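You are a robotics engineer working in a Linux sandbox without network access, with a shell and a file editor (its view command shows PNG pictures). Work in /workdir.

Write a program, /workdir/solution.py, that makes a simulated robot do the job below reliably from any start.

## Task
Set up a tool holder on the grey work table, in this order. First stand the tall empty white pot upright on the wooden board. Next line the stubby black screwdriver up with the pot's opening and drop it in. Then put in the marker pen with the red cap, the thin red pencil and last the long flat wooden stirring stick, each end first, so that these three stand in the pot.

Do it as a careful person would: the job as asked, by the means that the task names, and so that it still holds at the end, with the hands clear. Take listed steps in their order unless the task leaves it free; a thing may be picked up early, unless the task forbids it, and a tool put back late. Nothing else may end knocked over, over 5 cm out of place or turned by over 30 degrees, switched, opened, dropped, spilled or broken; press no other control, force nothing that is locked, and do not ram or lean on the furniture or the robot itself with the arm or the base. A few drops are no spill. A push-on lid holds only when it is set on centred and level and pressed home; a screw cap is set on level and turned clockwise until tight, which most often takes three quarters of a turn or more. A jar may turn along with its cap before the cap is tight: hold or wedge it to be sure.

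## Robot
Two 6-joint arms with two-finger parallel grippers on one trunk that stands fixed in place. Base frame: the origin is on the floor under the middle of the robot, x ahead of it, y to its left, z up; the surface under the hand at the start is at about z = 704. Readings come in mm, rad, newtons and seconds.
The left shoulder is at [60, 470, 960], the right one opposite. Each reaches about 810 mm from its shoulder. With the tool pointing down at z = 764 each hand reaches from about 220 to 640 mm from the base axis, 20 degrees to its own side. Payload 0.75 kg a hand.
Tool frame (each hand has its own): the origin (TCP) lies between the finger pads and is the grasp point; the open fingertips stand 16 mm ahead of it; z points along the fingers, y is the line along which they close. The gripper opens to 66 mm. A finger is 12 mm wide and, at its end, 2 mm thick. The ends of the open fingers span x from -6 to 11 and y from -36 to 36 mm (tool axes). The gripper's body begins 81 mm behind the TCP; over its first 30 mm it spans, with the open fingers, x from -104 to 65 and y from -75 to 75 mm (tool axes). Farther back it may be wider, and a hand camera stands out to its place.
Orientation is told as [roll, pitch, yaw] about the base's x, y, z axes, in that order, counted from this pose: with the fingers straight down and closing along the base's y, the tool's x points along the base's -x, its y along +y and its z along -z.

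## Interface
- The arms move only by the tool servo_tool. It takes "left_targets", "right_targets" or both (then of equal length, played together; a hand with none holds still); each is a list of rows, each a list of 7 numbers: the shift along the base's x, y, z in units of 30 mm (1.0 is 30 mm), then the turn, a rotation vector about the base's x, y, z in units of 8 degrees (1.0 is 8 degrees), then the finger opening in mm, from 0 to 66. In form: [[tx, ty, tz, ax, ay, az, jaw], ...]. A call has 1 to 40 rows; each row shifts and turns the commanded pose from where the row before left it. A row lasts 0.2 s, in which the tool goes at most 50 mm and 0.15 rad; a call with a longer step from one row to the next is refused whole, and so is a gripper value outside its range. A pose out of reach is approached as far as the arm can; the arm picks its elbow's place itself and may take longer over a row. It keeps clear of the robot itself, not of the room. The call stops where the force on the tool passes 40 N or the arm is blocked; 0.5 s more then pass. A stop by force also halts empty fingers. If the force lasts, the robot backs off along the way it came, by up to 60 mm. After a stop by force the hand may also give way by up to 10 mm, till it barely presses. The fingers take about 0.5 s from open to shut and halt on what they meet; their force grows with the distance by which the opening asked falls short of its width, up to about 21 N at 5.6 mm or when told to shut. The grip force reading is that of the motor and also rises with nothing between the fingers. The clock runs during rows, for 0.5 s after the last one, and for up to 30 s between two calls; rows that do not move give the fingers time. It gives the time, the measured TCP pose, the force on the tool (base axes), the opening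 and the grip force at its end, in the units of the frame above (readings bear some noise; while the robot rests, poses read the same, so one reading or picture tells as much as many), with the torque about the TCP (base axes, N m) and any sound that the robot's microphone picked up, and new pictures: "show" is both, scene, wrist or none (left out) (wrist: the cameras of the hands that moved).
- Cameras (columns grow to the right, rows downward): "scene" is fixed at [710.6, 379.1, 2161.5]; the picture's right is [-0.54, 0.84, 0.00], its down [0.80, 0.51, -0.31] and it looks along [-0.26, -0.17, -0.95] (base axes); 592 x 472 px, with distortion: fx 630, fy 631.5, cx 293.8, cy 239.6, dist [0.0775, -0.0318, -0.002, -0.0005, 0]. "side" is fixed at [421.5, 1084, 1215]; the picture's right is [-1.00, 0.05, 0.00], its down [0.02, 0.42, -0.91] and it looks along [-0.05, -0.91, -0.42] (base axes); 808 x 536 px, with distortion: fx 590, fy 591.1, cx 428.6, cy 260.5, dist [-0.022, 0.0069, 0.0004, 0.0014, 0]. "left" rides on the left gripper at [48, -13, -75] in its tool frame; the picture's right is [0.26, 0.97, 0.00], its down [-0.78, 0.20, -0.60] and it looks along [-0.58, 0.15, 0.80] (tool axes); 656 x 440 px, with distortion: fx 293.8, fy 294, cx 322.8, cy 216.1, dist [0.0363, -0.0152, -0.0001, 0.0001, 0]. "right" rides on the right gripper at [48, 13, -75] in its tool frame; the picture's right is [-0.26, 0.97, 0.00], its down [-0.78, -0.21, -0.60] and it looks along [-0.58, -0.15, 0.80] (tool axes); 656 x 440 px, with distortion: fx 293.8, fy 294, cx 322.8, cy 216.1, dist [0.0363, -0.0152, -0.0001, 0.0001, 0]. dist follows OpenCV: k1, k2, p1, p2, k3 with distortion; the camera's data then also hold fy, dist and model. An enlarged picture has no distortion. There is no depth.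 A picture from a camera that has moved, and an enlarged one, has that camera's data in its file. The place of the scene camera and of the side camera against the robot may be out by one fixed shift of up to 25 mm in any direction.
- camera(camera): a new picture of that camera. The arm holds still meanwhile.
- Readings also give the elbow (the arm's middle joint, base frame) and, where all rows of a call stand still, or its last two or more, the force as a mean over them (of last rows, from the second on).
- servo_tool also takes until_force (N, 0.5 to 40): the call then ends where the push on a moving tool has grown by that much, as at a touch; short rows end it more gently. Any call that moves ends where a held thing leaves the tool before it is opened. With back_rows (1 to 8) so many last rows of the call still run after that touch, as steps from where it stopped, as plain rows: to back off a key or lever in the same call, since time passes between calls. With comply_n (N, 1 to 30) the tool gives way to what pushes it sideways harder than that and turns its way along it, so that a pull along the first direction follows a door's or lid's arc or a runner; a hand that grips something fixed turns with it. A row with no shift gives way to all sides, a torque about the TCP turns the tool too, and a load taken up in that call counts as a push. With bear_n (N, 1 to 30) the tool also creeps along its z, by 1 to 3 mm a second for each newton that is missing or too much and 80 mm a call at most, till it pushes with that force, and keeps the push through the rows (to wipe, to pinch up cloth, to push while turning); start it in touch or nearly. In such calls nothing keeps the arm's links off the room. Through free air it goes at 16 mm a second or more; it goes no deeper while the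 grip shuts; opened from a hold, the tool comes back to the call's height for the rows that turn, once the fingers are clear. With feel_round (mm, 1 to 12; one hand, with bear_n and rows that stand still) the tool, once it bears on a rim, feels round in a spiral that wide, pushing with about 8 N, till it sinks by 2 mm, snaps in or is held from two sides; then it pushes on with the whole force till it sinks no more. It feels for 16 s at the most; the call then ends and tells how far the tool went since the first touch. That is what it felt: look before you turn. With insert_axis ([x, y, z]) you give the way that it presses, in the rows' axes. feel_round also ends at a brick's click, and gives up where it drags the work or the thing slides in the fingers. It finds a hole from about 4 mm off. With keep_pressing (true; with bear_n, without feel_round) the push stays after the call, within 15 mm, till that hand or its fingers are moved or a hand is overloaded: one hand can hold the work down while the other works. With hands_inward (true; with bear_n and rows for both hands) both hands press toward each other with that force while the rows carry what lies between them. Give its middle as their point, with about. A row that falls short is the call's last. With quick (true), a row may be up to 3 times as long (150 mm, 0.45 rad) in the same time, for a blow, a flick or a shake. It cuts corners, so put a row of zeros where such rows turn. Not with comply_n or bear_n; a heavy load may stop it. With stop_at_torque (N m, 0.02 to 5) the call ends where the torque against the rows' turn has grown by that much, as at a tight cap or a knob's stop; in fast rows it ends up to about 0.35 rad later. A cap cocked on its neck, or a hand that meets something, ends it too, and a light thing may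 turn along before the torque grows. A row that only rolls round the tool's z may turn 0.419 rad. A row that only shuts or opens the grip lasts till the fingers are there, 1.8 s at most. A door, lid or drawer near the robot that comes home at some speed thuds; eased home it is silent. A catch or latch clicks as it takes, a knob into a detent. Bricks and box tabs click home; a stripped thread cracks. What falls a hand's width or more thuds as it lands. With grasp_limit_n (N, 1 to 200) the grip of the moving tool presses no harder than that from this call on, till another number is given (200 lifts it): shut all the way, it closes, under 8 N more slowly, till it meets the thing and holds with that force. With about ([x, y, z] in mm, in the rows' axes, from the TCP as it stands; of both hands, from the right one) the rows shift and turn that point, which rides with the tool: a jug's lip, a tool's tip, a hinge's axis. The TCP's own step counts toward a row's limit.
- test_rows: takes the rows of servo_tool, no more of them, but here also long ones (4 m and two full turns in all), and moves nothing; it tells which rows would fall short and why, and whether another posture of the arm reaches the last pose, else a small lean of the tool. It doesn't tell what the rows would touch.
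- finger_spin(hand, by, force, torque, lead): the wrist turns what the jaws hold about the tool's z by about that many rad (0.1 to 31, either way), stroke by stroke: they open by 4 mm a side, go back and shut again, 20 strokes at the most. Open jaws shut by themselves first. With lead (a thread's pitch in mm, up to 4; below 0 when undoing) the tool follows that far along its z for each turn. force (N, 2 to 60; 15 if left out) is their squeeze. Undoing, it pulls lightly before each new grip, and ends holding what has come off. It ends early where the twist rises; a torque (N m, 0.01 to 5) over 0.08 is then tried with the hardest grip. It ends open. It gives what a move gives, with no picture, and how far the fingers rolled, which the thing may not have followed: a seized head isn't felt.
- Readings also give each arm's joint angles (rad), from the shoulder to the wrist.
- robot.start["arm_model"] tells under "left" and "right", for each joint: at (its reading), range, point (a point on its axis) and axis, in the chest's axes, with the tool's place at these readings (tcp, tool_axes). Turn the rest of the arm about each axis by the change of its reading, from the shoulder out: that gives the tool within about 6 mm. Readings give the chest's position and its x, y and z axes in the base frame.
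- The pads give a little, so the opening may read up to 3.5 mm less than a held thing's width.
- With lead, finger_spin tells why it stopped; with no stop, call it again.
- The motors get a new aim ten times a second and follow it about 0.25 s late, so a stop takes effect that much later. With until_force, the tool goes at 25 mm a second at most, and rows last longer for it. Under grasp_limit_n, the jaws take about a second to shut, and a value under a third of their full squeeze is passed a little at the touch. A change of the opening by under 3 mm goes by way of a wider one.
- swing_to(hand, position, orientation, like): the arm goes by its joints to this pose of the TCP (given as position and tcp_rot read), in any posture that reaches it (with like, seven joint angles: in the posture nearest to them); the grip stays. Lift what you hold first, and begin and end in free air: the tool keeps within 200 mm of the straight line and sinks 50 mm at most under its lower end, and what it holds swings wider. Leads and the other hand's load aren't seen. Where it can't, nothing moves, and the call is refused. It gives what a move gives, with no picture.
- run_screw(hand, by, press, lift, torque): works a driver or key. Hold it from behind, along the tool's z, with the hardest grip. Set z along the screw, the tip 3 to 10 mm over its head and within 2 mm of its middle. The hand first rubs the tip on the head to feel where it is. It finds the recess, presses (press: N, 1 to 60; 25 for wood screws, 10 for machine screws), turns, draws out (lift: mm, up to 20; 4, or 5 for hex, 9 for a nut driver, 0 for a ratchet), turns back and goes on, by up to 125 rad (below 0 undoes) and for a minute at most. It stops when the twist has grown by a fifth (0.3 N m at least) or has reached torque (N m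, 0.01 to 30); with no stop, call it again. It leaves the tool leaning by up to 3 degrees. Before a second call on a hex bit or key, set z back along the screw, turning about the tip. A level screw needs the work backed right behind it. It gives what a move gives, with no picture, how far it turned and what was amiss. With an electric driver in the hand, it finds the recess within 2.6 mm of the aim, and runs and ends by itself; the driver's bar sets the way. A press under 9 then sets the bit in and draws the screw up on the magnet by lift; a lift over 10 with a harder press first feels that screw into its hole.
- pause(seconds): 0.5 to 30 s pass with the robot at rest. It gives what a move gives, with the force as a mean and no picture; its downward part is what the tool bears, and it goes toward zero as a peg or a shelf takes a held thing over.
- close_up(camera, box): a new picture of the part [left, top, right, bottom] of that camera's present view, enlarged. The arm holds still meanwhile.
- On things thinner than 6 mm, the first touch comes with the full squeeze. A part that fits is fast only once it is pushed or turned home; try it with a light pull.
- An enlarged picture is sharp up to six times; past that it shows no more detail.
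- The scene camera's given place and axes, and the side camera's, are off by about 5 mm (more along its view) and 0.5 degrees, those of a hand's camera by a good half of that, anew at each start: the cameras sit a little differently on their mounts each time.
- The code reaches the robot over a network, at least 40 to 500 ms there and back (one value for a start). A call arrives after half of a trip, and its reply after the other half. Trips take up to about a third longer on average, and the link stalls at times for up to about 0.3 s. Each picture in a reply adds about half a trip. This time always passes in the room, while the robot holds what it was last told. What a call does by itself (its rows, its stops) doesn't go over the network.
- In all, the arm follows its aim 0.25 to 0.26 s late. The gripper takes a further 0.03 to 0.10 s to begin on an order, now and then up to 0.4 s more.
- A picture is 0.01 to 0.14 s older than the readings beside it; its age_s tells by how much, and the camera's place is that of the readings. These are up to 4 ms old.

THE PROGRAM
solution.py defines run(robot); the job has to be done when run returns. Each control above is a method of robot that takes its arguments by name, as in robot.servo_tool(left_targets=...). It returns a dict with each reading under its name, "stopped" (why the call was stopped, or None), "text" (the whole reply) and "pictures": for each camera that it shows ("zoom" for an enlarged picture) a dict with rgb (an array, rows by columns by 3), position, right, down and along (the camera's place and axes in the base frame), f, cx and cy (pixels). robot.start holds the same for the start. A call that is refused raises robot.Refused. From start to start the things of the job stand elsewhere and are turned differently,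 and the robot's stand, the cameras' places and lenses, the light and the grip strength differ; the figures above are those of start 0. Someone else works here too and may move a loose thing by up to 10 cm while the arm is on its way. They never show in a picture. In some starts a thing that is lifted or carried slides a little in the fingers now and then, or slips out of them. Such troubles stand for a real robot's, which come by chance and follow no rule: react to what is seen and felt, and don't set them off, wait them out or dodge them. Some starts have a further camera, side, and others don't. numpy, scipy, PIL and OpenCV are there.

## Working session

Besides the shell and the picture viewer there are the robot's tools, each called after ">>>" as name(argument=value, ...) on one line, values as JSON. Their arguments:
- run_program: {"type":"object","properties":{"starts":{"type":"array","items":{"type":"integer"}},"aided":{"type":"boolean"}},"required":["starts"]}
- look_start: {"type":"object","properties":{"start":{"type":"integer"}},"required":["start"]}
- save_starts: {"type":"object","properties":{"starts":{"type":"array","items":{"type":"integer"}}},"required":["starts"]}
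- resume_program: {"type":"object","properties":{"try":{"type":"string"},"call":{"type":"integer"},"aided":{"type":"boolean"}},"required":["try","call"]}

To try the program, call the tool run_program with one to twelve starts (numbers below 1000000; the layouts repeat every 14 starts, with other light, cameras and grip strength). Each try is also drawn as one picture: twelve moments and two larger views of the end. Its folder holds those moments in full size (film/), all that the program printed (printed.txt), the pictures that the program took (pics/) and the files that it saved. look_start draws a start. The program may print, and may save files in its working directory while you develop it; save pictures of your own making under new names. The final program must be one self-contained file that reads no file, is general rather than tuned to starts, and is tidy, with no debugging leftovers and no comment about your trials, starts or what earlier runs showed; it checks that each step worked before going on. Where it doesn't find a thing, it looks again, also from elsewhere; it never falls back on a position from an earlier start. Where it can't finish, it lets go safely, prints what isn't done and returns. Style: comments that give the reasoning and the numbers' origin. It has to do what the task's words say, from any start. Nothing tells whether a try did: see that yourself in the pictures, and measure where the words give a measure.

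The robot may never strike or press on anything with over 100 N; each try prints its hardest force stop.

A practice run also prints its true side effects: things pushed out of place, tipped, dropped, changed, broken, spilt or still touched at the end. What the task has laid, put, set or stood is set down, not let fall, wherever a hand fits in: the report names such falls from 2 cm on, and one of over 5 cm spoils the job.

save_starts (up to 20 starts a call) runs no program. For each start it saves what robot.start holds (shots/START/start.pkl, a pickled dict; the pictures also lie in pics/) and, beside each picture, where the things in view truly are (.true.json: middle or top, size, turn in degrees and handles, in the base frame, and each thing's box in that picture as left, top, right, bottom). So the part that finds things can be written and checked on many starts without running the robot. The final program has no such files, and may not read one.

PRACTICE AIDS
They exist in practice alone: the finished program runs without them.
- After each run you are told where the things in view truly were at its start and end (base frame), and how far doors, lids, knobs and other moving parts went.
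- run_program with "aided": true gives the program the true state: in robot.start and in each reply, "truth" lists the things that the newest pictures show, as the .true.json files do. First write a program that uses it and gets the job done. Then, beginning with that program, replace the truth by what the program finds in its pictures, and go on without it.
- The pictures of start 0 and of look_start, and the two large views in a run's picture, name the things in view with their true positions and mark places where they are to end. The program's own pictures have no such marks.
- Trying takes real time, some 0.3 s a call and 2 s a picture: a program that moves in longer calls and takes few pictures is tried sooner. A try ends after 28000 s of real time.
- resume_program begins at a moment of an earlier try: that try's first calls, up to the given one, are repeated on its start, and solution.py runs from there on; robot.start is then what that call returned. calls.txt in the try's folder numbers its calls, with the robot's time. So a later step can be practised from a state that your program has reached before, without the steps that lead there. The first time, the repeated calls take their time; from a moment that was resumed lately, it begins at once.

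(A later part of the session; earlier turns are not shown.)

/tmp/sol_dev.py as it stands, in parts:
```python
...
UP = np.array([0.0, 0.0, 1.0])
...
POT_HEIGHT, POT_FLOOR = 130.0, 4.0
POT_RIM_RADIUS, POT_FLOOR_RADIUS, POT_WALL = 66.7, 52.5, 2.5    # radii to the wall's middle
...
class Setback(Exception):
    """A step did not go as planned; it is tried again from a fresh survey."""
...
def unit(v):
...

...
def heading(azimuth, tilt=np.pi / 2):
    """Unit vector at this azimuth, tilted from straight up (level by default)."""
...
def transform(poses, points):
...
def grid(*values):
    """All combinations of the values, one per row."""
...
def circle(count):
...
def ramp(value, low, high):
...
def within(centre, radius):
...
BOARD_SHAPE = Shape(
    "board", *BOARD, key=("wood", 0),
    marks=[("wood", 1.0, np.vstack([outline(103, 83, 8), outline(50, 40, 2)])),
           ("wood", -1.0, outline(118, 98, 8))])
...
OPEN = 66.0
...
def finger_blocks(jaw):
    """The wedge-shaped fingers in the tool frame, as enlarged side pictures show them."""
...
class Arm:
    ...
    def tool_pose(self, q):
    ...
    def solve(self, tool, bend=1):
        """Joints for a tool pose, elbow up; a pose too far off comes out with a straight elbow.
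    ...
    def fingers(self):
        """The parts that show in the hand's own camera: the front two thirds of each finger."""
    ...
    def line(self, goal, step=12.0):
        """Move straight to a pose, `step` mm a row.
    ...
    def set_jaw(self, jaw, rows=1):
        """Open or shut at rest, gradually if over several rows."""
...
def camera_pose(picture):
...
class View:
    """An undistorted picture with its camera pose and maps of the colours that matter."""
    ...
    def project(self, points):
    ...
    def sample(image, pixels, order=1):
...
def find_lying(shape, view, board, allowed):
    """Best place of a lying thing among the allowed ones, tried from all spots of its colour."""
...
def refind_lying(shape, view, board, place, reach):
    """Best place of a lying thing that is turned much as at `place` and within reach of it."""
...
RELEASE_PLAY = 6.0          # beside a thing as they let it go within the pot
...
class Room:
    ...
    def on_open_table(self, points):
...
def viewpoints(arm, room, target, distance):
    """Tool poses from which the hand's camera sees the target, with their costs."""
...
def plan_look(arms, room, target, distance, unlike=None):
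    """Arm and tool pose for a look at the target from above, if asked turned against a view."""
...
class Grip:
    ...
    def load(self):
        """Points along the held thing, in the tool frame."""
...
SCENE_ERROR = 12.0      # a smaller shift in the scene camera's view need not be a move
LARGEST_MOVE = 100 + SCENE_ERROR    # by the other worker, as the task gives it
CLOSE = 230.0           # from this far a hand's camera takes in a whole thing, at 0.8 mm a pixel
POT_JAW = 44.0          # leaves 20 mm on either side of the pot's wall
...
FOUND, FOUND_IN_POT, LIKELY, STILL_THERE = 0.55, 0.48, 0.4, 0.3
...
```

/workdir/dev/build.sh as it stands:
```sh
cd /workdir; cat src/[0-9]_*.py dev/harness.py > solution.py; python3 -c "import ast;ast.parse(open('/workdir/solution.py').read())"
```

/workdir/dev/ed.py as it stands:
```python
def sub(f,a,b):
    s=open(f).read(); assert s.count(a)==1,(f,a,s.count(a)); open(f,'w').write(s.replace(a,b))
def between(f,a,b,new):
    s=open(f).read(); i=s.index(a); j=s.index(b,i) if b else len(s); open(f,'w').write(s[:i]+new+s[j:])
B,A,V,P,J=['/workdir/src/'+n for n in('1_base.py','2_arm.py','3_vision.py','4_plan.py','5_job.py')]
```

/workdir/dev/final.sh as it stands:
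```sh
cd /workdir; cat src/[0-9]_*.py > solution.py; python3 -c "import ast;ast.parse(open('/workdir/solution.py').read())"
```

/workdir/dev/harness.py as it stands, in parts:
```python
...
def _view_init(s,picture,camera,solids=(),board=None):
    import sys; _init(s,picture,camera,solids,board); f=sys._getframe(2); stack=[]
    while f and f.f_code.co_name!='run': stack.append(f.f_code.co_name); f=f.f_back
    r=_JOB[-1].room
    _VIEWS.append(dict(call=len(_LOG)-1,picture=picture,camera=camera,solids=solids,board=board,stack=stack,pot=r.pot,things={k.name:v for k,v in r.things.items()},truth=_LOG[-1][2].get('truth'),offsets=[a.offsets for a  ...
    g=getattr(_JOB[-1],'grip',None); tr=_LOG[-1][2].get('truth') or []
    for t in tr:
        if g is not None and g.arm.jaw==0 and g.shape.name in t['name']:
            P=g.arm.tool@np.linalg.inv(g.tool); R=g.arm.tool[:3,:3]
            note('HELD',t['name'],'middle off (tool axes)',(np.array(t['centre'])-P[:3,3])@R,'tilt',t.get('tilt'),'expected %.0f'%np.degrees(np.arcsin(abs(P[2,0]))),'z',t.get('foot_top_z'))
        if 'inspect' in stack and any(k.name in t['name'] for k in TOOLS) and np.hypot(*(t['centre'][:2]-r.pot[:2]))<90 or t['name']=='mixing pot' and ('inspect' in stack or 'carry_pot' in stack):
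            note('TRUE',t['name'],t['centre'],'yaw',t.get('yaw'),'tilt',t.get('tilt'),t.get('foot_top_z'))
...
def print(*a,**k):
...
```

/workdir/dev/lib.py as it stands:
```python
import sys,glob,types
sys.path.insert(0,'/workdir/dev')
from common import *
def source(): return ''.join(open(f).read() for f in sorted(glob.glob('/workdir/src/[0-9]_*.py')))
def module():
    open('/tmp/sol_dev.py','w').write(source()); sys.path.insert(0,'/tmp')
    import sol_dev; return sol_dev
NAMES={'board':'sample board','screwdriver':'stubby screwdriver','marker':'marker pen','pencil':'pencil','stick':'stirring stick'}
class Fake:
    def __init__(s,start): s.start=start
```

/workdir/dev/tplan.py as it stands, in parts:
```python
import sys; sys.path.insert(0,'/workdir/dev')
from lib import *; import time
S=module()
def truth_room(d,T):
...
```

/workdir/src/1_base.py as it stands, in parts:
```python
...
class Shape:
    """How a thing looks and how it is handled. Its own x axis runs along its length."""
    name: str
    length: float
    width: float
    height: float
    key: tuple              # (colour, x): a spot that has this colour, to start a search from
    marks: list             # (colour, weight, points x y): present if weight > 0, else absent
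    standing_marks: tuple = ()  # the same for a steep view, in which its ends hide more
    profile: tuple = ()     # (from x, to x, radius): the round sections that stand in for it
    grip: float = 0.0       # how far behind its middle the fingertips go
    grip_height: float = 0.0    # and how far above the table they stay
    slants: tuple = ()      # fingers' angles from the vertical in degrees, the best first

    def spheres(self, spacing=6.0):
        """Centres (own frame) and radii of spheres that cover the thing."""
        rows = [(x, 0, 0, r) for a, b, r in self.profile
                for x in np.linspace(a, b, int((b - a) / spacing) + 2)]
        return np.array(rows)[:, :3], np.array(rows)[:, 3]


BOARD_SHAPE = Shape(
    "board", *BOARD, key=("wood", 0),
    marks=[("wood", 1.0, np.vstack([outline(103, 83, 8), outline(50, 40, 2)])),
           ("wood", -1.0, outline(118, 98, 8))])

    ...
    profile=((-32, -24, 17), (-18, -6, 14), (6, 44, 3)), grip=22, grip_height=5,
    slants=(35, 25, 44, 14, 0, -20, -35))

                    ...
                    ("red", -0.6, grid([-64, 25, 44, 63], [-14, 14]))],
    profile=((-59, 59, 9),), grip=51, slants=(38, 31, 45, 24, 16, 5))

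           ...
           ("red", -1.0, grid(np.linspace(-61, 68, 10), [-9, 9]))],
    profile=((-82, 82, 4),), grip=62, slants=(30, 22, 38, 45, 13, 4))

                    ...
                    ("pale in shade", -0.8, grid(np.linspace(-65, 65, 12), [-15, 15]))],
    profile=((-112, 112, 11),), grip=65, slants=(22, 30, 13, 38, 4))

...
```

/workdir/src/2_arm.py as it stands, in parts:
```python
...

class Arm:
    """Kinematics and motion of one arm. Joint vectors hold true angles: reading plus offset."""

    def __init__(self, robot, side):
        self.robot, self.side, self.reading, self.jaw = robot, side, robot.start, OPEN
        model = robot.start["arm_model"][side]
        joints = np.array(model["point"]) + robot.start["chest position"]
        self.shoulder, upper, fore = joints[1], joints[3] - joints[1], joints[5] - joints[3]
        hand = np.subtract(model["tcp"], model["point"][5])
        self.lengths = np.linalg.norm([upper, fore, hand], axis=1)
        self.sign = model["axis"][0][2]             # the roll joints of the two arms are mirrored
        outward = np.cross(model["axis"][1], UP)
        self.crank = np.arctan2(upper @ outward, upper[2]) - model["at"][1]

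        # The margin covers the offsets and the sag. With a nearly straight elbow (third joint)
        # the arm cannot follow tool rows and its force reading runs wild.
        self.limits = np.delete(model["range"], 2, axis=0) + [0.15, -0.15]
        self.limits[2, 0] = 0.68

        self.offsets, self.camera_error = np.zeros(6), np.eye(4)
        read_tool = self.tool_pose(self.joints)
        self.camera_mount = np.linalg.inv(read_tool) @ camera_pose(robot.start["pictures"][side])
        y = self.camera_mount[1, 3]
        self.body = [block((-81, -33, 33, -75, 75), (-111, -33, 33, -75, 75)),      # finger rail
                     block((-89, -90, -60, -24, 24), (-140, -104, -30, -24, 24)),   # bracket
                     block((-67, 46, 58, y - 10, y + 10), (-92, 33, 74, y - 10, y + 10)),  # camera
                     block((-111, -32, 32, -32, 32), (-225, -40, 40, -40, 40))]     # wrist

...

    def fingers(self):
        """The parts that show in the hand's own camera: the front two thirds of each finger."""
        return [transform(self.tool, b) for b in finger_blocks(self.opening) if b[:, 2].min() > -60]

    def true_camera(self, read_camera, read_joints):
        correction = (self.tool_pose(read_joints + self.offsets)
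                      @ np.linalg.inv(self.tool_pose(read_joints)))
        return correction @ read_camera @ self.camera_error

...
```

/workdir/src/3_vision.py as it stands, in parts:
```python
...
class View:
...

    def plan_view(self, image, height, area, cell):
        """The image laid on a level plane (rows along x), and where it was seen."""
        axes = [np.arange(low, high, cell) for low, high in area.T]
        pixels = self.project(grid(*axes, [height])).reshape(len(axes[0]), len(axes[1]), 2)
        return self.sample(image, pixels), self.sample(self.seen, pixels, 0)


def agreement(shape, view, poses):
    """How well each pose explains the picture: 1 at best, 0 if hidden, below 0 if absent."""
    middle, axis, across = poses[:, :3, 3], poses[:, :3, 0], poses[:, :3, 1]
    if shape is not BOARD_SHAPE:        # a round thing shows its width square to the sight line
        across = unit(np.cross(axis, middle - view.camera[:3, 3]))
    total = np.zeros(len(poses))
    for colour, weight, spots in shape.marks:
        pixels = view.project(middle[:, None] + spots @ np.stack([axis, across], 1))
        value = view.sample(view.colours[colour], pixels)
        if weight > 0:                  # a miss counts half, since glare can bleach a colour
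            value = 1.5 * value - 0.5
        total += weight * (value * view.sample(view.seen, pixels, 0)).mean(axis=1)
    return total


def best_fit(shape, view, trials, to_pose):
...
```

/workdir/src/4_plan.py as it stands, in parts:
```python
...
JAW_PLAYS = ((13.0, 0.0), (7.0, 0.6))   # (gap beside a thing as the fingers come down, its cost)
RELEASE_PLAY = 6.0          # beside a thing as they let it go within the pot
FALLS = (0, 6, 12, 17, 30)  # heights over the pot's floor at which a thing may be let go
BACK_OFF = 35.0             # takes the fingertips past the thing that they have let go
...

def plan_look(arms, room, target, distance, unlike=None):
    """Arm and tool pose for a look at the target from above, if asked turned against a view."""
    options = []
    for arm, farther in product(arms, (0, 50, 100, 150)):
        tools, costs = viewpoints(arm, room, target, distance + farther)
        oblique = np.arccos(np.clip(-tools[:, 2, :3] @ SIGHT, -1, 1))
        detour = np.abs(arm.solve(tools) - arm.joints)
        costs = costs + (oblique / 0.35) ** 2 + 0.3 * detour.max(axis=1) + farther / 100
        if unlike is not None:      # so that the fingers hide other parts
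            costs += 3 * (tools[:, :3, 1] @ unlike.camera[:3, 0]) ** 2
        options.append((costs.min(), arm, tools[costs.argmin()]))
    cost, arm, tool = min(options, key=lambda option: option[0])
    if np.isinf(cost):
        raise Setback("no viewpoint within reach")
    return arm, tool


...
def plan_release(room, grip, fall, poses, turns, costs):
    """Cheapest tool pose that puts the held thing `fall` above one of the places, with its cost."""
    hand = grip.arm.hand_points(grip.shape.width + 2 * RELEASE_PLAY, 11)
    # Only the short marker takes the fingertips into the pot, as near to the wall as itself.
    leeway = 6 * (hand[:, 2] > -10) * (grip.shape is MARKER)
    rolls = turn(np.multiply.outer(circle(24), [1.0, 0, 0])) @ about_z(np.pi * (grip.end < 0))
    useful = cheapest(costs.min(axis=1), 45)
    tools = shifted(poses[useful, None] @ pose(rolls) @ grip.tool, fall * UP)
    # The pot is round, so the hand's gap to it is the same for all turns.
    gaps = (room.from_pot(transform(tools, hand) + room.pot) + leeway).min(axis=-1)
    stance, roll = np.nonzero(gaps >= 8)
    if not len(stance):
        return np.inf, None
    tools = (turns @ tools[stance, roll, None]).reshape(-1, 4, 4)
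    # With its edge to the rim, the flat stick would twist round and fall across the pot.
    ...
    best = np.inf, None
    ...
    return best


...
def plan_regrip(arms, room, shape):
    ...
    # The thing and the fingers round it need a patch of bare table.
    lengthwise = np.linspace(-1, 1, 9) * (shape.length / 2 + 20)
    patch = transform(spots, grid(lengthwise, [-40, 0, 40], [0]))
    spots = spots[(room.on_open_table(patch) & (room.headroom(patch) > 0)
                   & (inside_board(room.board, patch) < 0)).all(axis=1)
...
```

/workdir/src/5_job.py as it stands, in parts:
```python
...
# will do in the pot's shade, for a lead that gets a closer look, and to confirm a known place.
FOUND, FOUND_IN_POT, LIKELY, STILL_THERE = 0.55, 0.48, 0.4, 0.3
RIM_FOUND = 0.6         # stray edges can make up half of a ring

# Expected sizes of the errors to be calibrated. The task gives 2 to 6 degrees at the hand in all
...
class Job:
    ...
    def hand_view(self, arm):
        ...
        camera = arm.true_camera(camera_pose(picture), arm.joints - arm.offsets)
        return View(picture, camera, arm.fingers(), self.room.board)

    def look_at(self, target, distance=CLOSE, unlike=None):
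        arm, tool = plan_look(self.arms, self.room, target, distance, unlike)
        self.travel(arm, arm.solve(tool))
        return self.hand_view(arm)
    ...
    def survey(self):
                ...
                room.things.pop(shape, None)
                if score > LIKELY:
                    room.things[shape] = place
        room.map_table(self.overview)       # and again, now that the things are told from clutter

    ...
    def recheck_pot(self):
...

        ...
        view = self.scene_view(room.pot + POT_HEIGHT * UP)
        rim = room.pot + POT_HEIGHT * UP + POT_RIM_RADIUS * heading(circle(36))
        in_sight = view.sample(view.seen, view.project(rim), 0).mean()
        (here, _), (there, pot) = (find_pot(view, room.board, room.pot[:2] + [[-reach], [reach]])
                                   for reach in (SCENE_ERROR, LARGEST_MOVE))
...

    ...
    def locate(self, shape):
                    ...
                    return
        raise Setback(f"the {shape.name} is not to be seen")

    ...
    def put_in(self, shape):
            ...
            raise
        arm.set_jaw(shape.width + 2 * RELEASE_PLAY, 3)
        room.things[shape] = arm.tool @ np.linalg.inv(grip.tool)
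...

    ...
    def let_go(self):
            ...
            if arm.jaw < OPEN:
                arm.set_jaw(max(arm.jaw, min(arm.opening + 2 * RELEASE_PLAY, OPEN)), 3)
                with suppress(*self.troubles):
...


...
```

View /tmp/m.png

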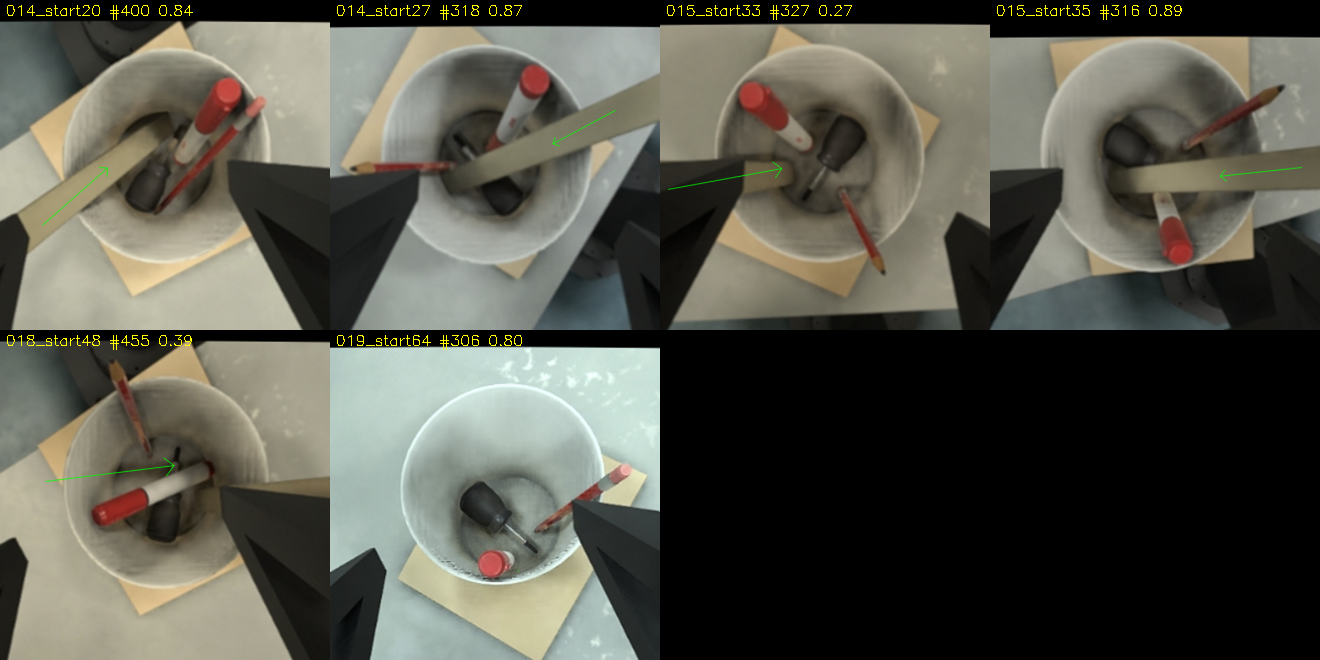

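```bash
cd /workdir; cat > /tmp/e.py <<'E'
import sys; sys.path.insert(0,'/workdir/dev')
from ed import *
# end-on poses prove nothing
sub(V,'''    middle, axis, across = poses[:, :3, 3], poses[:, :3, 0], poses[:, :3, 1]
    if shape is not BOARD_SHAPE:        # a round thing shows its width square to the sight line
        across = unit(np.cross(axis, middle - view.camera[:3, 3]))
    total = np.zeros(len(poses))
''','''    middle, axis = poses[:, :3, 3], poses[:, :3, 0]
    # A round thing shows its width square to the sight line.
    square = np.cross(axis, unit(middle - view.camera[:3, 3]))
    across = poses[:, :3, 1] if shape is BOARD_SHAPE else unit(square)
    total = np.zeros(len(poses))
''')
sub(V,'''        total += weight * (value * view.sample(view.seen, pixels, 0)).mean(axis=1)
    return total
''','''        total += weight * (value * view.sample(view.seen, pixels, 0)).mean(axis=1)
    # Seen end on, to within some 6 degrees, all marks fall on one spot and prove nothing.
    return total * ramp(np.linalg.norm(square, axis=1), 0.04, 0.12)
''')
sub(V,'''    def plan_view(self, image''','''    def shows(self, points):
        """The share of each set of points that is in sight."""
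        return self.sample(self.seen, self.project(points), 0).mean(axis=-1)

    def plan_view(self, image''')
sub(J,'''        rim = room.pot + POT_HEIGHT * UP + POT_RIM_RADIUS * heading(circle(36))
        in_sight = view.sample(view.seen, view.project(rim), 0).mean()
''','''        in_sight = view.shows(room.pot + POT_HEIGHT * UP + POT_RIM_RADIUS * heading(circle(36)))
''')
# viewpoints that keep the subject clear of the fingers
between(P,'def plan_look','        oblique =','''def plan_look(arms, room, target, distance, subject, unlike):
    """Arm and tool pose for a look at the target from above, if asked turned against a view.

    The fingers are kept from hiding the subject's points, as far as the arm's reach allows.
    """
    options = []
    for arm, farther in product(arms, (0, 50, 100, 150)):
        tools, costs = viewpoints(arm, room, target, distance + farther)
        hidden = 1 - arm.outlook.shows(transform(np.linalg.inv(tools), np.vstack([target, *subject])))
''')
sub(P,'''        costs = costs + (oblique / 0.35) ** 2 + 0.3 * detour.max(axis=1) + farther / 100
''','''        costs += 10 * hidden + (oblique / 0.35) ** 2 + 0.3 * detour.max(axis=1) + farther / 100
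''')
sub(P,'''    options = []
    for arm, farther in product(arms, (0, 50, 100, 150)):
        tools, costs = viewpoints(arm, room, target, distance + farther)
        hidden = 1 - arm.outlook.shows(transform(np.linalg.inv(tools), np.vstack([target, *subject])))
''','''    options, subject = [], np.vstack([target, *subject])
    for arm, farther in product(arms, (0, 50, 100, 150)):
        tools, costs = viewpoints(arm, room, target, distance + farther)
        hidden = 1 - arm.outlook.shows(transform(np.linalg.inv(tools), subject))
''')
sub(A,'''        self.camera_mount = np.linalg.inv(read_tool) @ camera_pose(robot.start["pictures"][side])
''','''        picture = robot.start["pictures"][side]
        self.camera_mount = np.linalg.inv(self.tool) @ camera_pose(picture)
        self.outlook = View(picture, self.camera_mount, fingers_in_view(OPEN))      # tool frame
''')
sub(A,'''        read_tool = self.tool_pose(self.joints)
''','')
between(A,'    def fingers(self):','    def true_camera','')
sub(A,'''class Arm:
''','''def fingers_in_view(jaw):
    """The parts that show in the hand's own camera: the front two thirds of each finger."""
    return np.array([b for b in finger_blocks(jaw) if b[:, 2].min() > -60])


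class Arm:
''')
sub(J,'''        return View(picture, camera, arm.fingers(), self.room.board)

    def look_at(self, target, distance=CLOSE, unlike=None):
        arm, tool = plan_look(self.arms, self.room, target, distance, unlike)
''','''        fingers = transform(arm.tool, fingers_in_view(arm.opening))
        return View(picture, camera, fingers, self.room.board)

    def look_at(self, target, distance=CLOSE, subject=(), unlike=None):
        arm, tool = plan_look(self.arms, self.room, target, distance, subject, unlike)
''')
between(J,'''            if score > LIKELY:
                near = within''','''        raise Setback(f"the {shape.name} is not to be seen")''','''            if score < LIKELY:
                continue
            close = self.look_at(place[:3, 3], subject=transform(place, shape.patch(SCENE_ERROR)))
            near = within(place[:3, 3], LARGEST_MOVE + shape.length / 2)
            score, place = refind_lying(shape, close, room.board, place, SCENE_ERROR)
            if score < CERTAIN:     # it may have been moved while the arm was on its way
                score, place = find_lying(shape, close, room.board,
                                          lambda points: near(points) & room.on_open_table(points))
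            if score > FOUND:
                room.things[shape] = place
                return
''')
sub(J,'''FOUND, FOUND_IN_POT, LIKELY, STILL_THERE = 0.55, 0.48, 0.4, 0.3
''','''FOUND, FOUND_IN_POT, LIKELY, STILL_THERE = 0.55, 0.48, 0.4, 0.3
CERTAIN = 0.8           # needs both ends of a thing to match, so no other place need be tried
''')
sub(B,'''        return np.array(rows)[:, :3], np.array(rows)[:, 3]
''','''        return np.array(rows)[:, :3], np.array(rows)[:, 3]

    def patch(self, margin):
        """Points (own frame) all over the ground that the thing covers, with a margin round it."""
        half = np.array([self.length / 2 + margin, self.width / 2 + margin, 0])
        return grid(np.linspace(-1, 1, 9), [-1, 0, 1], [0]) * half
''')
# wider release for the things that stand out of the pot
sub(B,'''    slants: tuple = ()      # fingers' angles from the vertical in degrees, the best first
''','''    slants: tuple = ()      # fingers' angles from the vertical in degrees, the best first
    release_jaw: float = 0.0    # lets it go: 6 mm of play a side within the pot, 15 above it
''')
sub(B,"slants=(35, 25, 44, 14, 0, -20, -35))","slants=(35, 25, 44, 14, 0, -20, -35), release_jaw=48)")
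sub(B,"slants=(38, 31, 45, 24, 16, 5))","slants=(38, 31, 45, 24, 16, 5), release_jaw=32)")
sub(B,"slants=(30, 22, 38, 45, 13, 4))","slants=(30, 22, 38, 45, 13, 4), release_jaw=38)")
sub(B,"slants=(22, 30, 13, 38, 4))","slants=(22, 30, 13, 38, 4), release_jaw=52)")
sub(P,"RELEASE_PLAY = 6.0          # beside a thing as they let it go within the pot\n","")
sub(P,"grip.shape.width + 2 * RELEASE_PLAY","grip.shape.release_jaw")
sub(J,"arm.set_jaw(shape.width + 2 * RELEASE_PLAY, 3)","arm.ease_open()\n        arm.set_jaw(shape.release_jaw)")
sub(J,"arm.set_jaw(max(arm.jaw, min(arm.opening + 2 * RELEASE_PLAY, OPEN)), 3)","arm.ease_open()")
E
python3 /tmp/e.py; grep -n "set_jaw" src/*.py; cat dev/tplan.py
```

```text
src/2_arm.py:236:    def set_jaw(self, jaw, rows=1):
src/5_job.py:236:        arm.set_jaw(POT_JAW, 4)
src/5_job.py:239:        arm.set_jaw(OPEN)
src/5_job.py:255:        arm.set_jaw(0.0)
src/5_job.py:309:            arm.set_jaw(shape.width + 8)
src/5_job.py:315:        arm.set_jaw(0.0)
src/5_job.py:364:        arm.set_jaw(shape.release_jaw)
src/5_job.py:370:        arm.set_jaw(OPEN)
src/5_job.py:418:                    arm.set_jaw(OPEN)
import sys; sys.path.insert(0,'/workdir/dev')
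from lib import *; import time
S=module()
def truth_room(d,T):
    arms=[S.Arm(Fake(d),h) for h in('left','right')]; room=S.Room(arms)
    t=T['sample board']; room.board=S.along(np.array(t['centre'],float),S.heading(np.radians(t['yaw'])))
    room.pot=np.r_[T['mixing pot']['centre'][:2],704.]
    for sh in S.TOOLS:
        t=T[NAMES[sh.name]]; room.things[sh]=S.along(np.r_[t['centre'][:2],704+sh.height/2],S.heading(np.radians(t['yaw'])))
    p=d['pictures']['scene']; room.map_table(S.View(p,S.camera_pose(p),[s for a in arms for s in a.solids()],room.board))
    return arms,room
def play(arms,room):
    for sh in S.TOOLS:
        t0=time.time()
        c,g,rel=S.plan_grip(arms,room,sh)
        if c>S.AWKWARD:
            c2,g2,spot=S.plan_regrip(arms,room,sh)
            print('   regrip? %.1f %.1f'%(c,c2),room.things[sh][:2,3],room.things[sh][:2,0],None if spot is None else (spot[:2,3],spot[:2,0]))
            if c2+1.0<c: room.things[sh]=spot; c,g,rel=S.plan_grip(arms,room,sh)
        if g is None: print('   !!!',sh.name); del room.things[sh]; continue
        pick=room.things[sh]@g.tool; P=rel@np.linalg.inv(g.tool)
        hand=g.arm.hand_points(sh.width+12,11); cs,rs=sh.spheres()
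        print('  ',sh.name[:3],g.arm.side[0],'c%.2f'%c,'slant %.0f'%np.degrees(np.arcsin(pick[2,0])),'cl %.0f'%room.clearance(S.transform(pick,g.arm.hand_points(sh.width+26,11)),sh),g.arm.solve(pick),g.arm.solve(rel),'tilt %.0f'%np.degrees(np.arccos(abs(P[2,0]))),'az %.0f'%np.degrees(np.arctan2(P[1,0]*P[2,0],P[0,0]*P[2,0])),'roll %.0f'%np.degrees(np.arcsin(abs(P[2,1])/np.hypot(P[2,1],P[2,2]))),'z %.0f'%(P[2,3]-room.pot[2]),'gap %.0f'%room.clearance(S.transform(rel,hand),sh),'foot %.0f'%(room.from_things(S.transform(P,cs),sh)-rs).min(),'%.1fs'%(time.time()-t0))
        if sh is S.SCREWDRIVER: P=S.along(room.pot+[0,0,20],S.unit(P[:3,0]*[1,1,0]))
        room.things[sh]=P
if __name__=='__main__':
  for s in map(int,sys.argv[1:]):
    d,T=load(s); arms,room=truth_room(d,T); t0=time.time()
    for a in arms: S.plan_calibration(a,room)
    arm,f,l,tg=S.plan_pot(arms,room)
    print(s,'pot',arm.side,tg,arm.solve(S.shifted(f,room.pot)),arm.solve(S.shifted(l,tg)),'off %.0f'%np.linalg.norm(tg[:2]-room.board[:2,3]),'%.1fs'%(time.time()-t0))
    room.pot=tg; play(arms,room)
```

```bash
cd /workdir; cat > /tmp/e.py <<'E'
import sys; sys.path.insert(0,'/workdir/dev')
from ed import *
sub(J,"arm.ease_open()\n        arm.set_jaw(shape.release_jaw)","arm.set_jaw(shape.release_jaw, 5)")
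sub(J,"arm.ease_open()","arm.set_jaw(max(arm.jaw, min(arm.opening + 12, OPEN)), 5)")
sub(J,"arm.set_jaw(POT_JAW, 4)","arm.set_jaw(POT_JAW, 11)")
sub(A,'''    def set_jaw(self, jaw, rows=1):
        """Open or shut at rest, gradually if over several rows."""
''','''    def set_jaw(self, jaw, step=np.inf):
        """Open or shut at rest, by `step` mm a row at the most."""
        rows = int(abs(jaw - self.opening) / step) + 1
''')
sub(P,'''    lengthwise = np.linspace(-1, 1, 9) * (shape.length / 2 + 20)
    patch = transform(spots, grid(lengthwise, [-40, 0, 40], [0]))
''','''    patch = transform(spots, shape.patch(26))
''')
E
python3 /tmp/e.py; sh dev/final.sh; python3 dev/lint.py; python3 dev/tplan.py 0 1 2 3 4 5 6 7 8 9 10 11 12 13 | cut -c1-30,125-230 | grep -v "^[0-9]"
```

```text
unused global run
unused function run
   regrip? 4.0 3.9 [ 353. -187
   scr r c3.98 slant 35 cl 1 [129 gap 15 foot 181 1.5s
   mar r c2.33 slant -31 cl 20l 0 z 78 gap 5 foot 6 1.0s
   pen r c2.31 slant -22 cl 99oll 90 z 89 gap 7 foot 21 0.9s
   sti l c0.69 slant 13 cl 293 0 z 123 gap 41 foot 12 0.6s
   scr r c1.48 slant 35 cl 53  119 gap 16 foot 178 0.4s
   regrip? 6.8 2.0 [ 430. -120
   mar r c0.85 slant 38 cl 30 2 gap 7 foot 7 5.8s
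   pen r c1.59 slant -45 cl 105 z 89 gap 8 foot 17 0.5s
   sti l c0.29 slant 22 cl 206 0 z 123 gap 20 foot 8 0.6s
   scr r c1.72 slant 35 cl 43 ll 60 z 129 gap 15 foot 197 0.5s
   mar r c2.47 slant -38 cl 26 0 z 72 gap 11 foot 10 1.5s
   pen r c0.86 slant 22 cl 100z 89 gap 7 foot 21 0.6s
   sti l c0.59 slant 22 cl 249 0 z 123 gap 44 foot 12 0.5s
   scr r c1.33 slant 35 cl 36 l 30 z 119 gap 16 foot 182 0.4s
   mar r c1.34 slant 38 cl 36 2 gap 7 foot 7 0.5s
   pen r c0.53 slant 30 cl 19 ll 90 z 89 gap 8 foot 19 0.7s
   sti l c0.51 slant 30 cl 205l 0 z 123 gap 29 foot 13 0.9s
   scr r c0.98 slant 35 cl 41 l 0 z 109 gap 16 foot 236 0.3s
   mar r c2.28 slant -45 cl 2572 gap 7 foot 7 0.4s
   pen r c0.45 slant 30 cl 258oll 90 z 89 gap 8 foot 19 0.8s
   sti l c0.46 slant 22 cl 280123 gap 29 foot 13 0.5s
   scr r c2.42 slant 44 cl 12 l 75 z 129 gap 18 foot 218 0.5s
   mar l c1.83 slant -38 cl 13l 0 z 72 gap 7 foot 7 1.1s
   pen r c1.14 slant 30 cl 45 l 75 z 89 gap 8 foot 22 0.7s
   sti l c0.19 slant 22 cl 253 0 z 123 gap 44 foot 12 0.6s
   scr r c1.11 slant 35 cl 69 l 0 z 109 gap 16 foot 173 0.3s
   regrip? 6.1 1.2 [ 555. -293
   mar r c0.93 slant 38 cl 79 72 gap 7 foot 7 5.6s
   pen r c1.39 slant -30 cl 1889 gap 16 foot 15 0.5s
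   sti l c1.29 slant 30 cl 78 0 z 123 gap 46 foot 7 1.1s
   scr r c2.00 slant 25 cl 25 l 45 z 129 gap 13 foot 172 0.4s
   mar l c1.83 slant -38 cl 12z 72 gap 7 foot 7 0.5s
   pen r c0.83 slant 30 cl 192z 89 gap 8 foot 13 0.7s
   sti l c0.16 slant 22 cl 210 0 z 123 gap 44 foot 13 0.5s
   scr r c1.75 slant 35 cl 95 l 60 z 129 gap 15 foot 254 0.6s
   regrip? 5.3 inf [ 458. -258
   mar r c5.28 slant 45 cl 9 [ 0 z 89 gap 5 foot 13 8.1s
   pen r c1.99 slant 38 cl 52 ll 60 z 89 gap 9 foot 13 3.1s
   sti l c1.00 slant 13 cl 166 0 z 123 gap 42 foot 13 0.4s
   scr r c2.10 slant 25 cl 11 l 30 z 129 gap 17 foot 150 0.5s
   regrip? 4.8 1.3 [ 554. -194
   mar r c0.88 slant 38 cl 84 2 gap 7 foot 7 4.0s
   pen r c0.48 slant 30 cl 24 ll 90 z 89 gap 8 foot 19 0.8s
   sti l c0.31 slant 22 cl 227123 gap 27 foot 13 0.5s
   scr r c1.95 slant 35 cl 8 [ 0 z 109 gap 16 foot 230 0.5s
   mar r c1.57 slant 38 cl 18 l 0 z 72 gap 7 foot 7 0.6s
   pen r c0.80 slant 30 cl 28  0 z 89 gap 16 foot 13 0.6s
   sti l c2.39 slant 13 cl 252ll 15 z 123 gap 18 foot 12 6.3s
   scr r c1.75 slant 25 cl 81 l 15 z 119 gap 13 foot 195 0.5s
   mar r c0.96 slant 38 cl 77 2 gap 7 foot 7 0.6s
   pen r c0.50 slant 30 cl 235 z 89 gap 8 foot 19 0.6s
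   sti l c0.68 slant 30 cl 84  0 z 123 gap 41 foot 13 0.8s
   scr r c2.24 slant -25 cl 13 z 129 gap 17 foot 174 0.5s
   regrip? 2.5 1.1 [ 332. -227
   mar r c0.83 slant 38 cl 32 2 gap 7 foot 7 4.1s
   pen r c0.44 slant 30 cl 78 z 89 gap 8 foot 19 0.5s
   sti l c1.33 slant 22 cl 123 0 z 123 gap 44 foot 13 2.4s
   scr r c1.24 slant 35 cl 26 l 30 z 119 gap 16 foot 180 0.3s
   mar r c1.05 slant 38 cl 12 2 gap 7 foot 7 0.8s
   pen r c0.50 slant 30 cl 157 z 89 gap 8 foot 19 0.6s
   sti l c0.64 slant 22 cl 301l 0 z 123 gap 27 foot 13 0.6s
```

```bash
cd /workdir; cp -r src bak/src_020; sh dev/build.sh
```

```text
(no output)
```

>>> run_program(starts=[57,60,61,62,64,66,55,56], aided=true)

```text
start 57: the program crashed; ended at 0 s after 0 calls; force stops 0; side effects: none; picture: runs/020_start57/film.png
truly, at the start (base frame, mm): mixing pot middle [471.0, 279.0, 769.0], turned -174.0 degrees; sample board middle [389.0, 36.0, 710.0], turned 98.0 degrees; stubby screwdriver middle [377.0, -335.0, 720.0], turned 61.0 degrees; marker pen middle [430.0, -120.0, 713.0], turned 0.0 degrees; pencil middle [512.0, -280.0, 708.0], turned -144.0 degrees; stirring stick middle [519.0, 475.0, 708.0], turned 123.0 degrees
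truly, at the end (base frame, mm): mixing pot middle [471.0, 279.0, 769.0], turned -174.0 degrees; sample board middle [389.0, 36.0, 710.0], turned 98.0 degrees; stubby screwdriver middle [377.0, -335.0, 720.0], turned 61.0 degrees; marker pen middle [430.0, -120.0, 713.0], turned 0.0 degrees; pencil middle [512.0, -280.0, 708.0], turned -144.0 degrees; stirring stick middle [519.0, 475.0, 708.0], turned 123.0 degrees
Traceback (most recent call last):
  File "solution.py", line 1692, in run
    try: _run(_Proxy(robot))
         ~~~~^^^^^^^^^^^^^^^
  File "solution.py", line 1595, in run
    job = Job(robot)
  File "solution.py", line 1638, in _job_init
    def _job_init(s,r): _jinit(s,r); _JOB.append(s)
                        ~~~~~~^^^^^
  File "solution.py", line 1232, in __init__
    self.arms = [Arm(robot, side) for side in ("left", "right")]
                 ~~~^^^^^^^^^^^^^
  File "solution.py", line 309, in __init__
    self.outlook = View(picture, self.camera_mount, fingers_in_view(OPEN))      # tool frame
                   ~~~~^^^^^^^^^^^^^^^^^^^^^^^^^^^^^^^^^^^^^^^^^^^^^^^^^^^
  File "solution.py", line 1643, in _view_init
    r=_JOB[-1].room
      ~~~~^^^^
IndexError: list index out of range

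start 60: the program crashed; ended at 0 s after 0 calls; force stops 0; side effects: none; picture: runs/020_start60/film.png
truly, at the start (base frame, mm): mixing pot middle [333.0, 179.0, 769.0], turned -178.0 degrees; sample board middle [381.0, -52.0, 710.0], turned 147.0 degrees; stubby screwdriver middle [312.0, -480.0, 720.0], turned -143.0 degrees; marker pen middle [509.0, -245.0, 713.0], turned 21.0 degrees; pencil middle [476.0, -419.0, 708.0], turned -69.0 degrees; stirring stick middle [439.0, 316.0, 708.0], turned -164.0 degrees
truly, at the end (base frame, mm): mixing pot middle [333.0, 179.0, 769.0], turned -178.0 degrees; sample board middle [381.0, -52.0, 710.0], turned 147.0 degrees; stubby screwdriver middle [312.0, -480.0, 720.0], turned -143.0 degrees; marker pen middle [509.0, -245.0, 713.0], turned 21.0 degrees; pencil middle [476.0, -419.0, 708.0], turned -69.0 degrees; stirring stick middle [439.0, 316.0, 708.0], turned -164.0 degrees
Traceback (most recent call last):
  File "solution.py", line 1692, in run
    try: _run(_Proxy(robot))
         ~~~~^^^^^^^^^^^^^^^
  File "solution.py", line 1595, in run
    job = Job(robot)
  File "solution.py", line 1638, in _job_init
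    def _job_init(s,r): _jinit(s,r); _JOB.append(s)
                        ~~~~~~^^^^^
  File "solution.py", line 1232, in __init__
    self.arms = [Arm(robot, side) for side in ("left", "right")]
                 ~~~^^^^^^^^^^^^^
  File "solution.py", line 309, in __init__
    self.outlook = View(picture, self.camera_mount, fingers_in_view(OPEN))      # tool frame
                   ~~~~^^^^^^^^^^^^^^^^^^^^^^^^^^^^^^^^^^^^^^^^^^^^^^^^^^^
  File "solution.py", line 1643, in _view_init
    r=_JOB[-1].room
      ~~~~^^^^
IndexError: list index out of range

start 61: the program crashed; ended at 0 s after 0 calls; force stops 0; side effects: none; picture: runs/020_start61/film.png
truly, at the start (base frame, mm): mixing pot middle [431.0, 372.0, 769.0], turned 57.0 degrees; sample board middle [465.0, 92.0, 710.0], turned -28.0 degrees; stubby screwdriver middle [465.0, -342.0, 720.0], turned -4.0 degrees; marker pen middle [380.0, -97.0, 713.0], turned 156.0 degrees; pencil middle [446.0, -285.0, 708.0], turned 175.0 degrees; stirring stick middle [397.0, 521.0, 708.0], turned 6.0 degrees
truly, at the end (base frame, mm): mixing pot middle [431.0, 372.0, 769.0], turned 57.0 degrees; sample board middle [465.0, 92.0, 710.0], turned -28.0 degrees; stubby screwdriver middle [465.0, -342.0, 720.0], turned -4.0 degrees; marker pen middle [380.0, -97.0, 713.0], turned 156.0 degrees; pencil middle [446.0, -285.0, 708.0], turned 175.0 degrees; stirring stick middle [397.0, 521.0, 708.0], turned 6.0 degrees
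Traceback (most recent call last):
  File "solution.py", line 1692, in run
    try: _run(_Proxy(robot))
         ~~~~^^^^^^^^^^^^^^^
  File "solution.py", line 1595, in run
    job = Job(robot)
  File "solution.py", line 1638, in _job_init
    def _job_init(s,r): _jinit(s,r); _JOB.append(s)
                        ~~~~~~^^^^^
  File "solution.py", line 1232, in __init__
    self.arms = [Arm(robot, side) for side in ("left", "right")]
                 ~~~^^^^^^^^^^^^^
  File "solution.py", line 309, in __init__
    self.outlook = View(picture, self.camera_mount, fingers_in_view(OPEN))      # tool frame
                   ~~~~^^^^^^^^^^^^^^^^^^^^^^^^^^^^^^^^^^^^^^^^^^^^^^^^^^^
  File "solution.py", line 1643, in _view_init
    r=_JOB[-1].room
      ~~~~^^^^
IndexError: list index out of range

start 62: the program crashed; ended at 0 s after 0 calls; force stops 0; side effects: none; picture: runs/020_start62/film.png
truly, at the start (base frame, mm): mixing pot middle [486.0, 91.0, 769.0], turned 78.0 degrees; sample board middle [407.0, -137.0, 710.0], turned 2.0 degrees; stubby screwdriver middle [476.0, -505.0, 720.0], turned -134.0 degrees; marker pen middle [555.0, -293.0, 713.0], turned 162.0 degrees; pencil middle [361.0, -325.0, 708.0], turned -144.0 degrees; stirring stick middle [482.0, 283.0, 708.0], turned 10.0 degrees
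truly, at the end (base frame, mm): mixing pot middle [486.0, 91.0, 769.0], turned 78.0 degrees; sample board middle [407.0, -137.0, 710.0], turned 2.0 degrees; stubby screwdriver middle [476.0, -505.0, 720.0], turned -134.0 degrees; marker pen middle [555.0, -293.0, 713.0], turned 162.0 degrees; pencil middle [361.0, -325.0, 708.0], turned -144.0 degrees; stirring stick middle [482.0, 283.0, 708.0], turned 10.0 degrees
Traceback (most recent call last):
  File "solution.py", line 1692, in run
    try: _run(_Proxy(robot))
         ~~~~^^^^^^^^^^^^^^^
  File "solution.py", line 1595, in run
    job = Job(robot)
  File "solution.py", line 1638, in _job_init
    def _job_init(s,r): _jinit(s,r); _JOB.append(s)
                        ~~~~~~^^^^^
  File "solution.py", line 1232, in __init__
    self.arms = [Arm(robot, side) for side in ("left", "right")]
                 ~~~^^^^^^^^^^^^^
  File "solution.py", line 309, in __init__
    self.outlook = View(picture, self.camera_mount, fingers_in_view(OPEN))      # tool frame
                   ~~~~^^^^^^^^^^^^^^^^^^^^^^^^^^^^^^^^^^^^^^^^^^^^^^^^^^^
  File "solution.py", line 1643, in _view_init
    r=_JOB[-1].room
      ~~~~^^^^
IndexError: list index out of range

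start 64: the program crashed; ended at 0 s after 0 calls; force stops 0; side effects: none; picture: runs/020_start64/film.png
truly, at the start (base frame, mm): mixing pot middle [427.0, 238.0, 769.0], turned 2.0 degrees; sample board middle [550.0, 37.0, 710.0], turned -12.0 degrees; stubby screwdriver middle [390.0, -435.0, 720.0], turned 63.0 degrees; marker pen middle [458.0, -258.0, 713.0], turned 177.0 degrees; pencil middle [463.0, -198.0, 708.0], turned 5.0 degrees; stirring stick middle [550.0, 337.0, 708.0], turned -1.0 degrees
truly, at the end (base frame, mm): mixing pot middle [427.0, 238.0, 769.0], turned 2.0 degrees; sample board middle [550.0, 37.0, 710.0], turned -12.0 degrees; stubby screwdriver middle [390.0, -435.0, 720.0], turned 63.0 degrees; marker pen middle [458.0, -258.0, 713.0], turned 177.0 degrees; pencil middle [463.0, -198.0, 708.0], turned 5.0 degrees; stirring stick middle [550.0, 337.0, 708.0], turned -1.0 degrees
Traceback (most recent call last):
  File "solution.py", line 1692, in run
    try: _run(_Proxy(robot))
         ~~~~^^^^^^^^^^^^^^^
  File "solution.py", line 1595, in run
    job = Job(robot)
  File "solution.py", line 1638, in _job_init
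    def _job_init(s,r): _jinit(s,r); _JOB.append(s)
                        ~~~~~~^^^^^
  File "solution.py", line 1232, in __init__
    self.arms = [Arm(robot, side) for side in ("left", "right")]
                 ~~~^^^^^^^^^^^^^
  File "solution.py", line 309, in __init__
    self.outlook = View(picture, self.camera_mount, fingers_in_view(OPEN))      # tool frame
                   ~~~~^^^^^^^^^^^^^^^^^^^^^^^^^^^^^^^^^^^^^^^^^^^^^^^^^^^
  File "solution.py", line 1643, in _view_init
    r=_JOB[-1].room
      ~~~~^^^^
IndexError: list index out of range

start 66: the program crashed; ended at 0 s after 0 calls; force stops 0; side effects: none; picture: runs/020_start66/film.png
truly, at the start (base frame, mm): mixing pot middle [378.0, 102.0, 769.0], turned 111.0 degrees; sample board middle [388.0, -146.0, 710.0], turned -76.0 degrees; stubby screwdriver middle [491.0, -536.0, 720.0], turned 80.0 degrees; marker pen middle [418.0, -383.0, 713.0], turned 1.0 degrees; pencil middle [384.0, -516.0, 708.0], turned -43.0 degrees; stirring stick middle [473.0, 360.0, 708.0], turned 116.0 degrees
truly, at the end (base frame, mm): mixing pot middle [378.0, 102.0, 769.0], turned 111.0 degrees; sample board middle [388.0, -146.0, 710.0], turned -76.0 degrees; stubby screwdriver middle [491.0, -536.0, 720.0], turned 80.0 degrees; marker pen middle [418.0, -383.0, 713.0], turned 1.0 degrees; pencil middle [384.0, -516.0, 708.0], turned -43.0 degrees; stirring stick middle [473.0, 360.0, 708.0], turned 116.0 degrees
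Traceback (most recent call last):
  File "solution.py", line 1692, in run
    try: _run(_Proxy(robot))
         ~~~~^^^^^^^^^^^^^^^
  File "solution.py", line 1595, in run
    job = Job(robot)
  File "solution.py", line 1638, in _job_init
    def _job_init(s,r): _jinit(s,r); _JOB.append(s)
                        ~~~~~~^^^^^
  File "solution.py", line 1232, in __init__
    self.arms = [Arm(robot, side) for side in ("left", "right")]
                 ~~~^^^^^^^^^^^^^
  File "solution.py", line 309, in __init__
    self.outlook = View(picture, self.camera_mount, fingers_in_view(OPEN))      # tool frame
                   ~~~~^^^^^^^^^^^^^^^^^^^^^^^^^^^^^^^^^^^^^^^^^^^^^^^^^^^
  File "solution.py", line 1643, in _view_init
    r=_JOB[-1].room
      ~~~~^^^^
IndexError: list index out of range

start 55: the program crashed; ended at 0 s after 0 calls; force stops 0; side effects: none; picture: runs/020_start55/film.png
truly, at the start (base frame, mm): mixing pot middle [375.0, 244.0, 769.0], turned -174.0 degrees; sample board middle [400.0, 47.0, 710.0], turned 173.0 degrees; stubby screwdriver middle [352.0, -345.0, 720.0], turned -113.0 degrees; marker pen middle [355.0, -146.0, 713.0], turned -47.0 degrees; pencil middle [343.0, -235.0, 708.0], turned -8.0 degrees; stirring stick middle [458.0, 413.0, 708.0], turned 29.0 degrees
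truly, at the end (base frame, mm): mixing pot middle [375.0, 244.0, 769.0], turned -174.0 degrees; sample board middle [400.0, 47.0, 710.0], turned 173.0 degrees; stubby screwdriver middle [352.0, -345.0, 720.0], turned -113.0 degrees; marker pen middle [355.0, -146.0, 713.0], turned -47.0 degrees; pencil middle [343.0, -235.0, 708.0], turned -8.0 degrees; stirring stick middle [458.0, 413.0, 708.0], turned 29.0 degrees
Traceback (most recent call last):
  File "solution.py", line 1692, in run
    try: _run(_Proxy(robot))
         ~~~~^^^^^^^^^^^^^^^
  File "solution.py", line 1595, in run
    job = Job(robot)
  File "solution.py", line 1638, in _job_init
    def _job_init(s,r): _jinit(s,r); _JOB.append(s)
                        ~~~~~~^^^^^
  File "solution.py", line 1232, in __init__
    self.arms = [Arm(robot, side) for side in ("left", "right")]
                 ~~~^^^^^^^^^^^^^
  File "solution.py", line 309, in __init__
    self.outlook = View(picture, self.camera_mount, fingers_in_view(OPEN))      # tool frame
                   ~~~~^^^^^^^^^^^^^^^^^^^^^^^^^^^^^^^^^^^^^^^^^^^^^^^^^^^
  File "solution.py", line 1643, in _view_init
    r=_JOB[-1].room
      ~~~~^^^^
IndexError: list index out of range

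start 56: the program crashed; ended at 0 s after 0 calls; force stops 0; side effects: none; picture: runs/020_start56/film.png
truly, at the start (base frame, mm): mixing pot middle [526.0, 339.0, 769.0], turned 16.0 degrees; sample board middle [458.0, 29.0, 710.0], turned -172.0 degrees; stubby screwdriver middle [353.0, -187.0, 720.0], turned -175.0 degrees; marker pen middle [364.0, -133.0, 713.0], turned 176.0 degrees; pencil middle [505.0, -195.0, 708.0], turned -170.0 degrees; stirring stick middle [466.0, 543.0, 708.0], turned -21.0 degrees
truly, at the end (base frame, mm): mixing pot middle [526.0, 339.0, 769.0], turned 16.0 degrees; sample board middle [458.0, 29.0, 710.0], turned -172.0 degrees; stubby screwdriver middle [353.0, -187.0, 720.0], turned -175.0 degrees; marker pen middle [364.0, -133.0, 713.0], turned 176.0 degrees; pencil middle [505.0, -195.0, 708.0], turned -170.0 degrees; stirring stick middle [466.0, 543.0, 708.0], turned -21.0 degrees
Traceback (most recent call last):
  File "solution.py", line 1692, in run
    try: _run(_Proxy(robot))
         ~~~~^^^^^^^^^^^^^^^
  File "solution.py", line 1595, in run
    job = Job(robot)
  File "solution.py", line 1638, in _job_init
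    def _job_init(s,r): _jinit(s,r); _JOB.append(s)
                        ~~~~~~^^^^^
  File "solution.py", line 1232, in __init__
    self.arms = [Arm(robot, side) for side in ("left", "right")]
                 ~~~^^^^^^^^^^^^^
  File "solution.py", line 309, in __init__
    self.outlook = View(picture, self.camera_mount, fingers_in_view(OPEN))      # tool frame
                   ~~~~^^^^^^^^^^^^^^^^^^^^^^^^^^^^^^^^^^^^^^^^^^^^^^^^^^^
  File "solution.py", line 1643, in _view_init
    r=_JOB[-1].room
      ~~~~^^^^
IndexError: list index out of range
```

```bash
cd /workdir; python3 - <<'E'
import sys; sys.path.insert(0,'/workdir/dev')
from ed import *
sub('/workdir/dev/harness.py',"    while f and f.f_code.co_name!='run'","    if not _JOB: return\n    while f and f.f_code.co_name!='run'")
E
sh dev/build.sh; rm -rf runs/020_*; cat > /tmp/t.py <<'E'
import sys; sys.path.insert(0,'/workdir/dev')
from tplan import *
for s in (1,4,6,8):
    d,T=load(s); arms,room=truth_room(d,T)
    for sh in S.TOOLS:
        P=room.things[sh]; pts=S.transform(P,sh.patch(12)); t0=time.time()
        arm,tool=S.plan_look(arms,room,P[:3,3],230,pts,None)
        print(s,sh.name,arm.side,arm.solve(tool),'%.2f'%arm.outlook.shows(S.transform(np.linalg.inv(tool),pts)),'%.0f'%np.linalg.norm((tool@arm.camera_mount)[:3,3]-P[:3,3]),'%.1fs'%(time.time()-t0))
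    S.plan_look(arms,room,P[:3,3],230,(),None)
E
python3 /tmp/t.py
```

```text
1 screwdriver right [0.14 0.22 2.04 0.41 1.07 0.96] 1.00 230 0.2s
1 marker right [0.6  0.84 0.98 0.29 1.58 0.83] 1.00 230 0.1s
1 pencil right [0.21 0.57 1.51 0.43 1.13 1.32] 1.00 230 0.1s
1 stick left [-0.15  0.63  1.05  0.23  1.77  0.64] 1.00 330 0.1s
4 screwdriver right [ 0.07  0.18  2.1  -0.17  1.21 -0.36] 1.00 230 0.2s
4 marker right [ 0.6   0.87  0.92 -0.31  1.57 -0.93] 1.00 230 0.1s
4 pencil right [0.07 0.68 1.3  0.03 1.54 0.07] 1.00 230 0.1s
4 stick left [ 0.24 -0.    2.    0.35  0.9   2.15] 1.00 330 0.1s
6 screwdriver right [-0.29  0.47  1.64  0.34  1.26  0.88] 1.00 230 0.1s
6 marker right [ 0.33  0.86  0.9  -0.04  1.58 -0.19] 1.00 230 0.1s
6 pencil right [0.17 0.15 2.2  0.5  0.89 1.14] 1.00 230 0.1s
6 stick left [0.26 0.59 1.12 0.27 1.71 0.78] 1.00 330 0.1s
8 screwdriver right [-0.14  0.26  1.99  0.33  1.16  0.74] 1.00 230 0.1s
8 marker right [0.39 0.74 1.17 0.14 1.59 0.36] 1.00 230 0.1s
8 pencil right [0.47 0.39 1.81 0.44 0.72 2.  ] 1.00 230 0.1s
8 stick left [0.1  0.38 1.46 0.39 1.19 1.81] 1.00 330 0.1s
```

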